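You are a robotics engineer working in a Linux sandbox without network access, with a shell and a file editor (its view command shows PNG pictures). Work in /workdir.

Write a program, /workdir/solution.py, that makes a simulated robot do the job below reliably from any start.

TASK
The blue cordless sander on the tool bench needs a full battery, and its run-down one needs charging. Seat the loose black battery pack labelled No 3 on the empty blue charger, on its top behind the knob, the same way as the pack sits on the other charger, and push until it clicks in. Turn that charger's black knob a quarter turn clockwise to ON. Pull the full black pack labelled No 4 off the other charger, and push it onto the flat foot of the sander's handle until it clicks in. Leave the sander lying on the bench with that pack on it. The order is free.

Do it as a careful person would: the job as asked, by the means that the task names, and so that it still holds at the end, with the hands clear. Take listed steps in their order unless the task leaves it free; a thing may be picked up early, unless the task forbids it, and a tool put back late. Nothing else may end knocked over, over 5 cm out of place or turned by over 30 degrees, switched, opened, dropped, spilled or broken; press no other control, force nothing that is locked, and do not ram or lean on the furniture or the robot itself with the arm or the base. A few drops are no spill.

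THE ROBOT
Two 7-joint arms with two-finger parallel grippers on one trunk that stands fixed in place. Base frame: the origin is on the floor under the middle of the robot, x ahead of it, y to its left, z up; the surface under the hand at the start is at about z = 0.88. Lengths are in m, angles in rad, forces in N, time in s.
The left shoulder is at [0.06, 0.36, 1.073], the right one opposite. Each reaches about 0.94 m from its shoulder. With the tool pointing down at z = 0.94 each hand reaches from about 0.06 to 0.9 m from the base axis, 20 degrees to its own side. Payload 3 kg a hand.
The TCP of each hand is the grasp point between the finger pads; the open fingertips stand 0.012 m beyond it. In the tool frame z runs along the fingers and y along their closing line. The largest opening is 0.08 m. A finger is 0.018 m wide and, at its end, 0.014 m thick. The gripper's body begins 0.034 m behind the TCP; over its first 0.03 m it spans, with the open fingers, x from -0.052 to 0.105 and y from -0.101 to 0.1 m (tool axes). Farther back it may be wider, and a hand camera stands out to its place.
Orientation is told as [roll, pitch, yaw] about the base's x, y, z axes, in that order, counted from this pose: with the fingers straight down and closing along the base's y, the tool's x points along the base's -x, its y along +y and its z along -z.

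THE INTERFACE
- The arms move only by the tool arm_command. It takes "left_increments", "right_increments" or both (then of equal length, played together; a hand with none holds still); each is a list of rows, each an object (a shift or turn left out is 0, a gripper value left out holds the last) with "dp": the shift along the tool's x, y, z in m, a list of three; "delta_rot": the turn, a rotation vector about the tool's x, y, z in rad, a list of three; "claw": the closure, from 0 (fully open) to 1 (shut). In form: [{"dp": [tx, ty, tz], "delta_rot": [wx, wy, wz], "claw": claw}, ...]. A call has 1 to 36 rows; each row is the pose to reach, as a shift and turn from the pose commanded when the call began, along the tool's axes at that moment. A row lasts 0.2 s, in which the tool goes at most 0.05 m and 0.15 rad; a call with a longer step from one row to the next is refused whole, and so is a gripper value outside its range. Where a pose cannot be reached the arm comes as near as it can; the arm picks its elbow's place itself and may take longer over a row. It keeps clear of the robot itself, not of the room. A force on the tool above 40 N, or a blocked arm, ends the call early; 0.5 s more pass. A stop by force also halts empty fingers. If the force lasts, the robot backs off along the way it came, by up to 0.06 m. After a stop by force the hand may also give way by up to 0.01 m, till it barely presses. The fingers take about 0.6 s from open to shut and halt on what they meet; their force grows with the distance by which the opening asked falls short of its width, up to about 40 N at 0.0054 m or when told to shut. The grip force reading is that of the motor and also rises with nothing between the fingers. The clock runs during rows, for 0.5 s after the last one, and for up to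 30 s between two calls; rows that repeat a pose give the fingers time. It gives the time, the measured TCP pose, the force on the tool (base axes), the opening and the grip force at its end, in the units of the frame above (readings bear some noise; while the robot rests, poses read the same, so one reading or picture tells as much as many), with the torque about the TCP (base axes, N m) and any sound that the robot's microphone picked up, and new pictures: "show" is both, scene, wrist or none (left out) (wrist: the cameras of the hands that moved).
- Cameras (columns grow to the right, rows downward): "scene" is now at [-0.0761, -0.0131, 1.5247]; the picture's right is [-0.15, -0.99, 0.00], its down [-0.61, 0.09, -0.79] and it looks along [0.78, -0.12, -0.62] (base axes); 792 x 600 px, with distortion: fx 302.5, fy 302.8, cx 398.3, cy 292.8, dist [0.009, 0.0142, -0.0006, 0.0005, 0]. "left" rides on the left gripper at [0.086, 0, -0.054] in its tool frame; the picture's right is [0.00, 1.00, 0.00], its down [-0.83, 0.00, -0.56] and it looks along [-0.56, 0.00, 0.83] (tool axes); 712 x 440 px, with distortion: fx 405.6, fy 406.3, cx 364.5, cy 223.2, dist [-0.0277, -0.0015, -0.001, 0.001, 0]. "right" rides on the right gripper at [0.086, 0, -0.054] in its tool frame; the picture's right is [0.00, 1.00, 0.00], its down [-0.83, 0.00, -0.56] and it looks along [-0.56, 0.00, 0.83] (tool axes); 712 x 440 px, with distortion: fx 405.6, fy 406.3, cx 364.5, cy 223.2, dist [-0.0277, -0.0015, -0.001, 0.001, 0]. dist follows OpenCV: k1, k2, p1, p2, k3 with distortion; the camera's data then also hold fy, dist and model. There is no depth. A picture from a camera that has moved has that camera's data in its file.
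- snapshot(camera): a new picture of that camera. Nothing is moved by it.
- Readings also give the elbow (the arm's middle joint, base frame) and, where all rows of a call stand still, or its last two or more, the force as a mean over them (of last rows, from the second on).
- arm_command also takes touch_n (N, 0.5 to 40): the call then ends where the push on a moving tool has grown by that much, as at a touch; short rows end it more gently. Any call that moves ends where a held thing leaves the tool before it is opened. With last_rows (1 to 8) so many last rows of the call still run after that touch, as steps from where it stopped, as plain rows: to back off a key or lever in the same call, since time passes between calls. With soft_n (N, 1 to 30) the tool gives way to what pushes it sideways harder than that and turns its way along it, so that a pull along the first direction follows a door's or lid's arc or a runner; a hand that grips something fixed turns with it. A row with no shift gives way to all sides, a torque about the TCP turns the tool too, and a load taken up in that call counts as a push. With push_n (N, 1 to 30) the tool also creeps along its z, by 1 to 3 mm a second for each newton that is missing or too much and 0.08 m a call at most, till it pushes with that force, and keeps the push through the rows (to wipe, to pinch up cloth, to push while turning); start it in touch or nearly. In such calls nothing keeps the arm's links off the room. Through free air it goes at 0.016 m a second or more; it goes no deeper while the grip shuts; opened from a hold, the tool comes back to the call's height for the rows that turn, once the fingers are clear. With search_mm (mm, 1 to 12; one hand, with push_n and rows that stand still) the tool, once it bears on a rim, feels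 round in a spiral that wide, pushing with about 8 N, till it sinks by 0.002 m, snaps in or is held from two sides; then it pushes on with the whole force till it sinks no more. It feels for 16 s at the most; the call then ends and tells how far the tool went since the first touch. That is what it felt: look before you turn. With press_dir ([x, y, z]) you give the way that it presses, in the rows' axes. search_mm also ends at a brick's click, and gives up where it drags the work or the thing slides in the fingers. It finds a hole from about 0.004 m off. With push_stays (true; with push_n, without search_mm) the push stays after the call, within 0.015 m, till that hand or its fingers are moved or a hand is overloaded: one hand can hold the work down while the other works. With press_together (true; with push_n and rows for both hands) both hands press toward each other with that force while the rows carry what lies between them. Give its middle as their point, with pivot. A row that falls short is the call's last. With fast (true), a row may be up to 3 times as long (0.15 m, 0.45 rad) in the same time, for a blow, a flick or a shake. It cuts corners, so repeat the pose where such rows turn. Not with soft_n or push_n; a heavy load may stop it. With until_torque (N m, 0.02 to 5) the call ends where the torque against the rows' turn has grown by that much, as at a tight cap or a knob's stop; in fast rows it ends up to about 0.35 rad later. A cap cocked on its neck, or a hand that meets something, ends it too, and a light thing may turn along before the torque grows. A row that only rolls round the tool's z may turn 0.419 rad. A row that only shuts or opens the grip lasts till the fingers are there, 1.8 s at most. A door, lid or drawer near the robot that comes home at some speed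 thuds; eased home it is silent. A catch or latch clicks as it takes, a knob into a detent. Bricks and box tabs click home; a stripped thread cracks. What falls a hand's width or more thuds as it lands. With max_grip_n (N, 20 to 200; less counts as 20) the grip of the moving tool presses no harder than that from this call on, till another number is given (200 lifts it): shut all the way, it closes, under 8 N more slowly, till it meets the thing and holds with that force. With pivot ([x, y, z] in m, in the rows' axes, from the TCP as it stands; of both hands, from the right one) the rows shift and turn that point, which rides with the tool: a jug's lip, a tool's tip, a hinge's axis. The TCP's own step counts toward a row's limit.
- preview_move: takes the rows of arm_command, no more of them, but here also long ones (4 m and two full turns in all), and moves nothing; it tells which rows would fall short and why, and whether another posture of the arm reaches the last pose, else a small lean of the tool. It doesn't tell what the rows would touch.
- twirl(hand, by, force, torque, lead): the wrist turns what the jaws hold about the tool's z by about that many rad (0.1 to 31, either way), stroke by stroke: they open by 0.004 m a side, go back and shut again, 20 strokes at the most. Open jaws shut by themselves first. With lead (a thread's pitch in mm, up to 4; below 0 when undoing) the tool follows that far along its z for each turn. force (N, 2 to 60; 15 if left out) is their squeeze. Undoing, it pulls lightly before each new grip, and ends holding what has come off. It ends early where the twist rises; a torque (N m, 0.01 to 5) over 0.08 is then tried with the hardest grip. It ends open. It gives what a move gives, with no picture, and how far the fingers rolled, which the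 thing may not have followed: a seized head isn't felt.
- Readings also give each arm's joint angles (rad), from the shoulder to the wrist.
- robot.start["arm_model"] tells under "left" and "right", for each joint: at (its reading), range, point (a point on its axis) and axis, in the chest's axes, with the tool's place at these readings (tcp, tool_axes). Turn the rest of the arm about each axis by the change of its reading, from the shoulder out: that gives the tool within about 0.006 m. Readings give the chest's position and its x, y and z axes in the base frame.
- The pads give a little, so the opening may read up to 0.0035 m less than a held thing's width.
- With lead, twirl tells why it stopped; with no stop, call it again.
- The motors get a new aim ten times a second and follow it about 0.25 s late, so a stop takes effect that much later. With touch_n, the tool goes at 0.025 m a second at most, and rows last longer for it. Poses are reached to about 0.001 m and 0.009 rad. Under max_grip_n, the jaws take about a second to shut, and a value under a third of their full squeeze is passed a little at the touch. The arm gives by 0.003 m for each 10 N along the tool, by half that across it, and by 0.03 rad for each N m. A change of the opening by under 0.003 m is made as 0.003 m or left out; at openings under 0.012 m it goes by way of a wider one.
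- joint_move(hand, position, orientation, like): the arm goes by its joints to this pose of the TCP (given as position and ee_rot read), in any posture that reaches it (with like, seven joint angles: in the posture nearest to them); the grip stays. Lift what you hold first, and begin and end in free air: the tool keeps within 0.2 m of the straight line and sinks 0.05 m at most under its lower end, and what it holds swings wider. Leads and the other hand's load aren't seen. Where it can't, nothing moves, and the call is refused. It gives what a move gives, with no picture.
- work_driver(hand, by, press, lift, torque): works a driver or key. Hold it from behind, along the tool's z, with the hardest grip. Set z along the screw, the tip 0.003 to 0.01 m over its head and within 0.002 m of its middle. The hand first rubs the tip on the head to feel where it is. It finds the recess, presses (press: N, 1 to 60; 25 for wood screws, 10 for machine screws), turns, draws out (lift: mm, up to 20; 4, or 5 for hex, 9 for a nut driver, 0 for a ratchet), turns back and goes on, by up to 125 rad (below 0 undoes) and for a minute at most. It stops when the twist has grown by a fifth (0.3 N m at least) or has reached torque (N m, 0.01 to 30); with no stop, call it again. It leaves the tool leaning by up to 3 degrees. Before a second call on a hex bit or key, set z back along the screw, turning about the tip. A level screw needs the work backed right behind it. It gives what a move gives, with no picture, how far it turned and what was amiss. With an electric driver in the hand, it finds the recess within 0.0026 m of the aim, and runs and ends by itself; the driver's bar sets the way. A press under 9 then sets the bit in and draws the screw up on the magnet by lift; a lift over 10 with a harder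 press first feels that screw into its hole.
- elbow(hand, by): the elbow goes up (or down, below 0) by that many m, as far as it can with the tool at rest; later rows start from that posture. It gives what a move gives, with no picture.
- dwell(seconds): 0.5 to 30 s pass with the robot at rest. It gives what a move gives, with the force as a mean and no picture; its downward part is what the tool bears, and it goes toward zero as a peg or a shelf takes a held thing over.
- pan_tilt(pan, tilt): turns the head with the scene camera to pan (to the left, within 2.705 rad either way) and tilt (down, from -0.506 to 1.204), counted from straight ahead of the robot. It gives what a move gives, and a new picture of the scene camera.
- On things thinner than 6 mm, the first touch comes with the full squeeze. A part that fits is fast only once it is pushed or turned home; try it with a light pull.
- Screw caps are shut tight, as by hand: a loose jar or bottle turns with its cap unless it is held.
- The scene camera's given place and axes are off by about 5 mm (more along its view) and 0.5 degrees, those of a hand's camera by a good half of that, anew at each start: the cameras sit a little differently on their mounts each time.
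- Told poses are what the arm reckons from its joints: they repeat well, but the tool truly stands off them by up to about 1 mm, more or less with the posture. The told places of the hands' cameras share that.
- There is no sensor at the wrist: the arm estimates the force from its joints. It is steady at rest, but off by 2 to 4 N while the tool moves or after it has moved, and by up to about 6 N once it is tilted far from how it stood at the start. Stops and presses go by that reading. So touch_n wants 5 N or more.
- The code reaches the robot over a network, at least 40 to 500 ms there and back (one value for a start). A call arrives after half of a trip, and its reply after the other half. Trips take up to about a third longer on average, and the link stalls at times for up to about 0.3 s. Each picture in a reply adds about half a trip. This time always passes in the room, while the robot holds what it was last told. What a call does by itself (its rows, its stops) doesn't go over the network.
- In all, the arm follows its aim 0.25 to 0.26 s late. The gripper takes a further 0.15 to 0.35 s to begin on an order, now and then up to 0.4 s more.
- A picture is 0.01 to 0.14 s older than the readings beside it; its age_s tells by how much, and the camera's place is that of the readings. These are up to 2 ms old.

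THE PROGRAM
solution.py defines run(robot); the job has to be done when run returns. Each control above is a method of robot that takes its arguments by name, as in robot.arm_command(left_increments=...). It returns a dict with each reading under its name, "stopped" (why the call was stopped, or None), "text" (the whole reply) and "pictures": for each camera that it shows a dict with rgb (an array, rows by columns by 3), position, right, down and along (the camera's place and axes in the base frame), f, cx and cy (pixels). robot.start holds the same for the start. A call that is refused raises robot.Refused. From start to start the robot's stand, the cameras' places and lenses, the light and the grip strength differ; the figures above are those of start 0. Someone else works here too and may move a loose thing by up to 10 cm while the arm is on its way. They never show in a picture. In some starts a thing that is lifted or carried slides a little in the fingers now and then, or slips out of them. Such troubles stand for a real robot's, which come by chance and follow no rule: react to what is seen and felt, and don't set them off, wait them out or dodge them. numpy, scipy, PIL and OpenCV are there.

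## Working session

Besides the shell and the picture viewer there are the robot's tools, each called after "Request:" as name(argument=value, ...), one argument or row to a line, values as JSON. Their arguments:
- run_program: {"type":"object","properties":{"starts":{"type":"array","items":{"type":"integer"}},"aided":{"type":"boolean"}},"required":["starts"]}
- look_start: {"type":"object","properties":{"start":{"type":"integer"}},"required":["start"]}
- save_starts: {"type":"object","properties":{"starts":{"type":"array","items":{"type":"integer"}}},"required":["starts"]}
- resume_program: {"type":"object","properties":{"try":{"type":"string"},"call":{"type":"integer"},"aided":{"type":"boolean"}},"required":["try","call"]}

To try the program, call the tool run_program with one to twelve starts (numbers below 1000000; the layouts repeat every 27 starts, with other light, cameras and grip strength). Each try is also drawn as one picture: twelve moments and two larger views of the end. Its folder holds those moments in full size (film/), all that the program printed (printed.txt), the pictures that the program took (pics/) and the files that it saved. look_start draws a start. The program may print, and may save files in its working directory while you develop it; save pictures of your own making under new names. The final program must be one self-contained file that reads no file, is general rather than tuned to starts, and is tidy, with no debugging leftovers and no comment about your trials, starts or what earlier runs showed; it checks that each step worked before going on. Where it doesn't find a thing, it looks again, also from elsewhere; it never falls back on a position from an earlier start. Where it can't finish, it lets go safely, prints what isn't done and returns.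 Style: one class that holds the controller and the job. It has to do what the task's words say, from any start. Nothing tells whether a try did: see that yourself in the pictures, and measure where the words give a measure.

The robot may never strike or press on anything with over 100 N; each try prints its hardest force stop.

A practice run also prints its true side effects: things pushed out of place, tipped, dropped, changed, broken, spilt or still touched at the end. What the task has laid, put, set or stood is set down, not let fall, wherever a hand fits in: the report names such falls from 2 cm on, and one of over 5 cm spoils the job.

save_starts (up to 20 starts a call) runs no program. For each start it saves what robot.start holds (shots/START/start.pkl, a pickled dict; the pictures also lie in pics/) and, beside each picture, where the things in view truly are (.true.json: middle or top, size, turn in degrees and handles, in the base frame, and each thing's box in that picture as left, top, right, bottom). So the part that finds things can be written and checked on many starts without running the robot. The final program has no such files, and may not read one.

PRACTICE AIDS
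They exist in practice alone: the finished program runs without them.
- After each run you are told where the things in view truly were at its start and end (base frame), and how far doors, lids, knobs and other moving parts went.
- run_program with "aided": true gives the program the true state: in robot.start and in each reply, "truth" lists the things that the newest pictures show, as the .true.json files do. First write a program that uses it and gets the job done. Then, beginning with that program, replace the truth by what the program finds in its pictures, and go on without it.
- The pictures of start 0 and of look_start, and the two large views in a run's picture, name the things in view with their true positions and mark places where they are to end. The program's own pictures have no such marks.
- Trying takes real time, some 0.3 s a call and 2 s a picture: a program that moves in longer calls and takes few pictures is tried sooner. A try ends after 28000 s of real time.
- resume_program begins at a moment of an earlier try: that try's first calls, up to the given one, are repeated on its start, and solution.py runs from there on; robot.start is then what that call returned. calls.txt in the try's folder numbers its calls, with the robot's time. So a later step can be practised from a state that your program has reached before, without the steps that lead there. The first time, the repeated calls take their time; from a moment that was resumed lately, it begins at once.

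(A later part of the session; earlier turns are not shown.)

View /tmp/a.png

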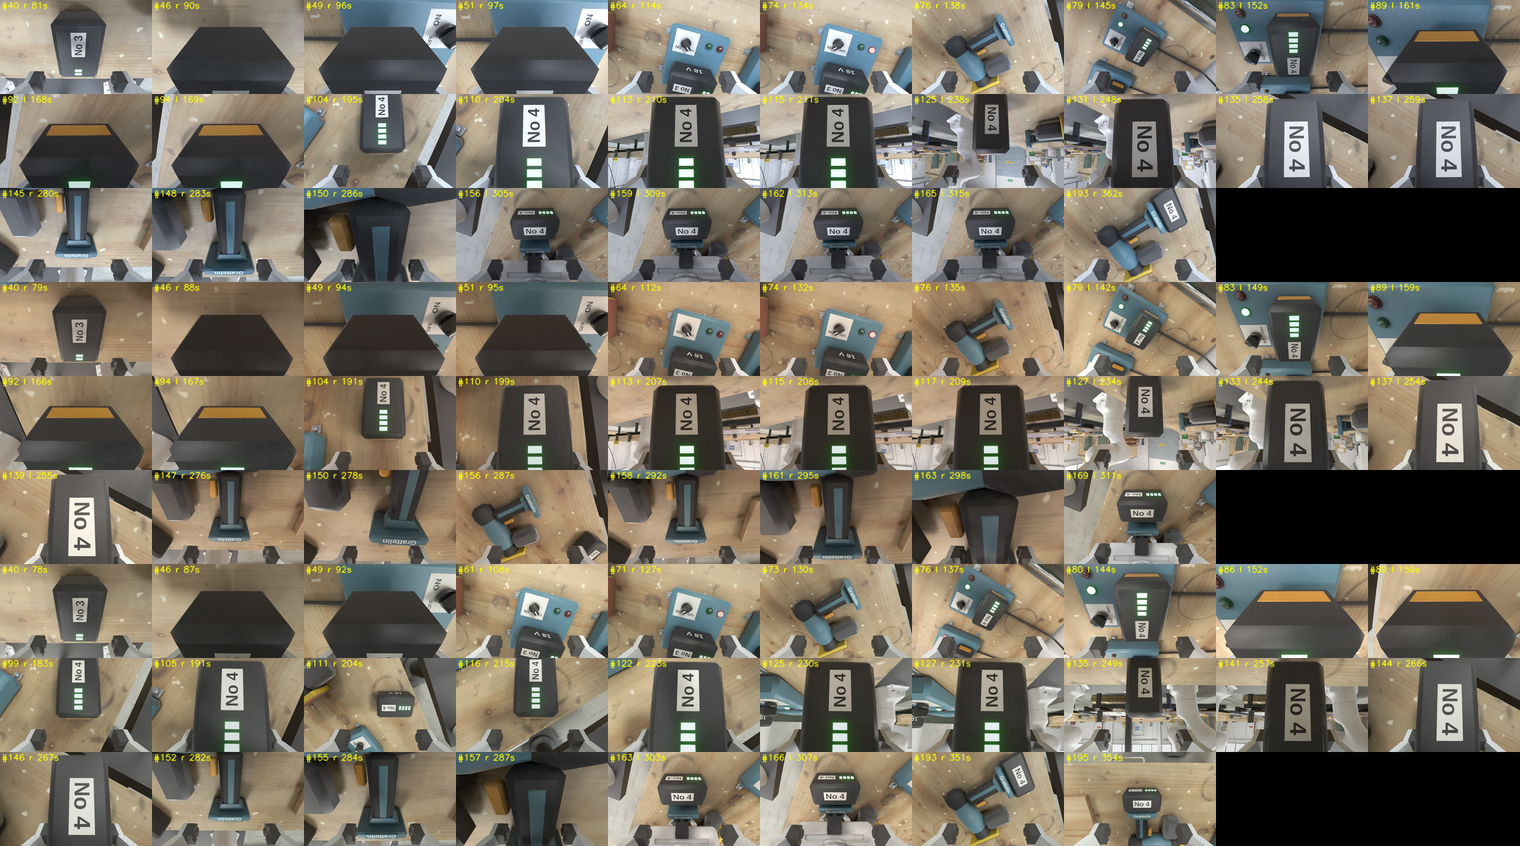

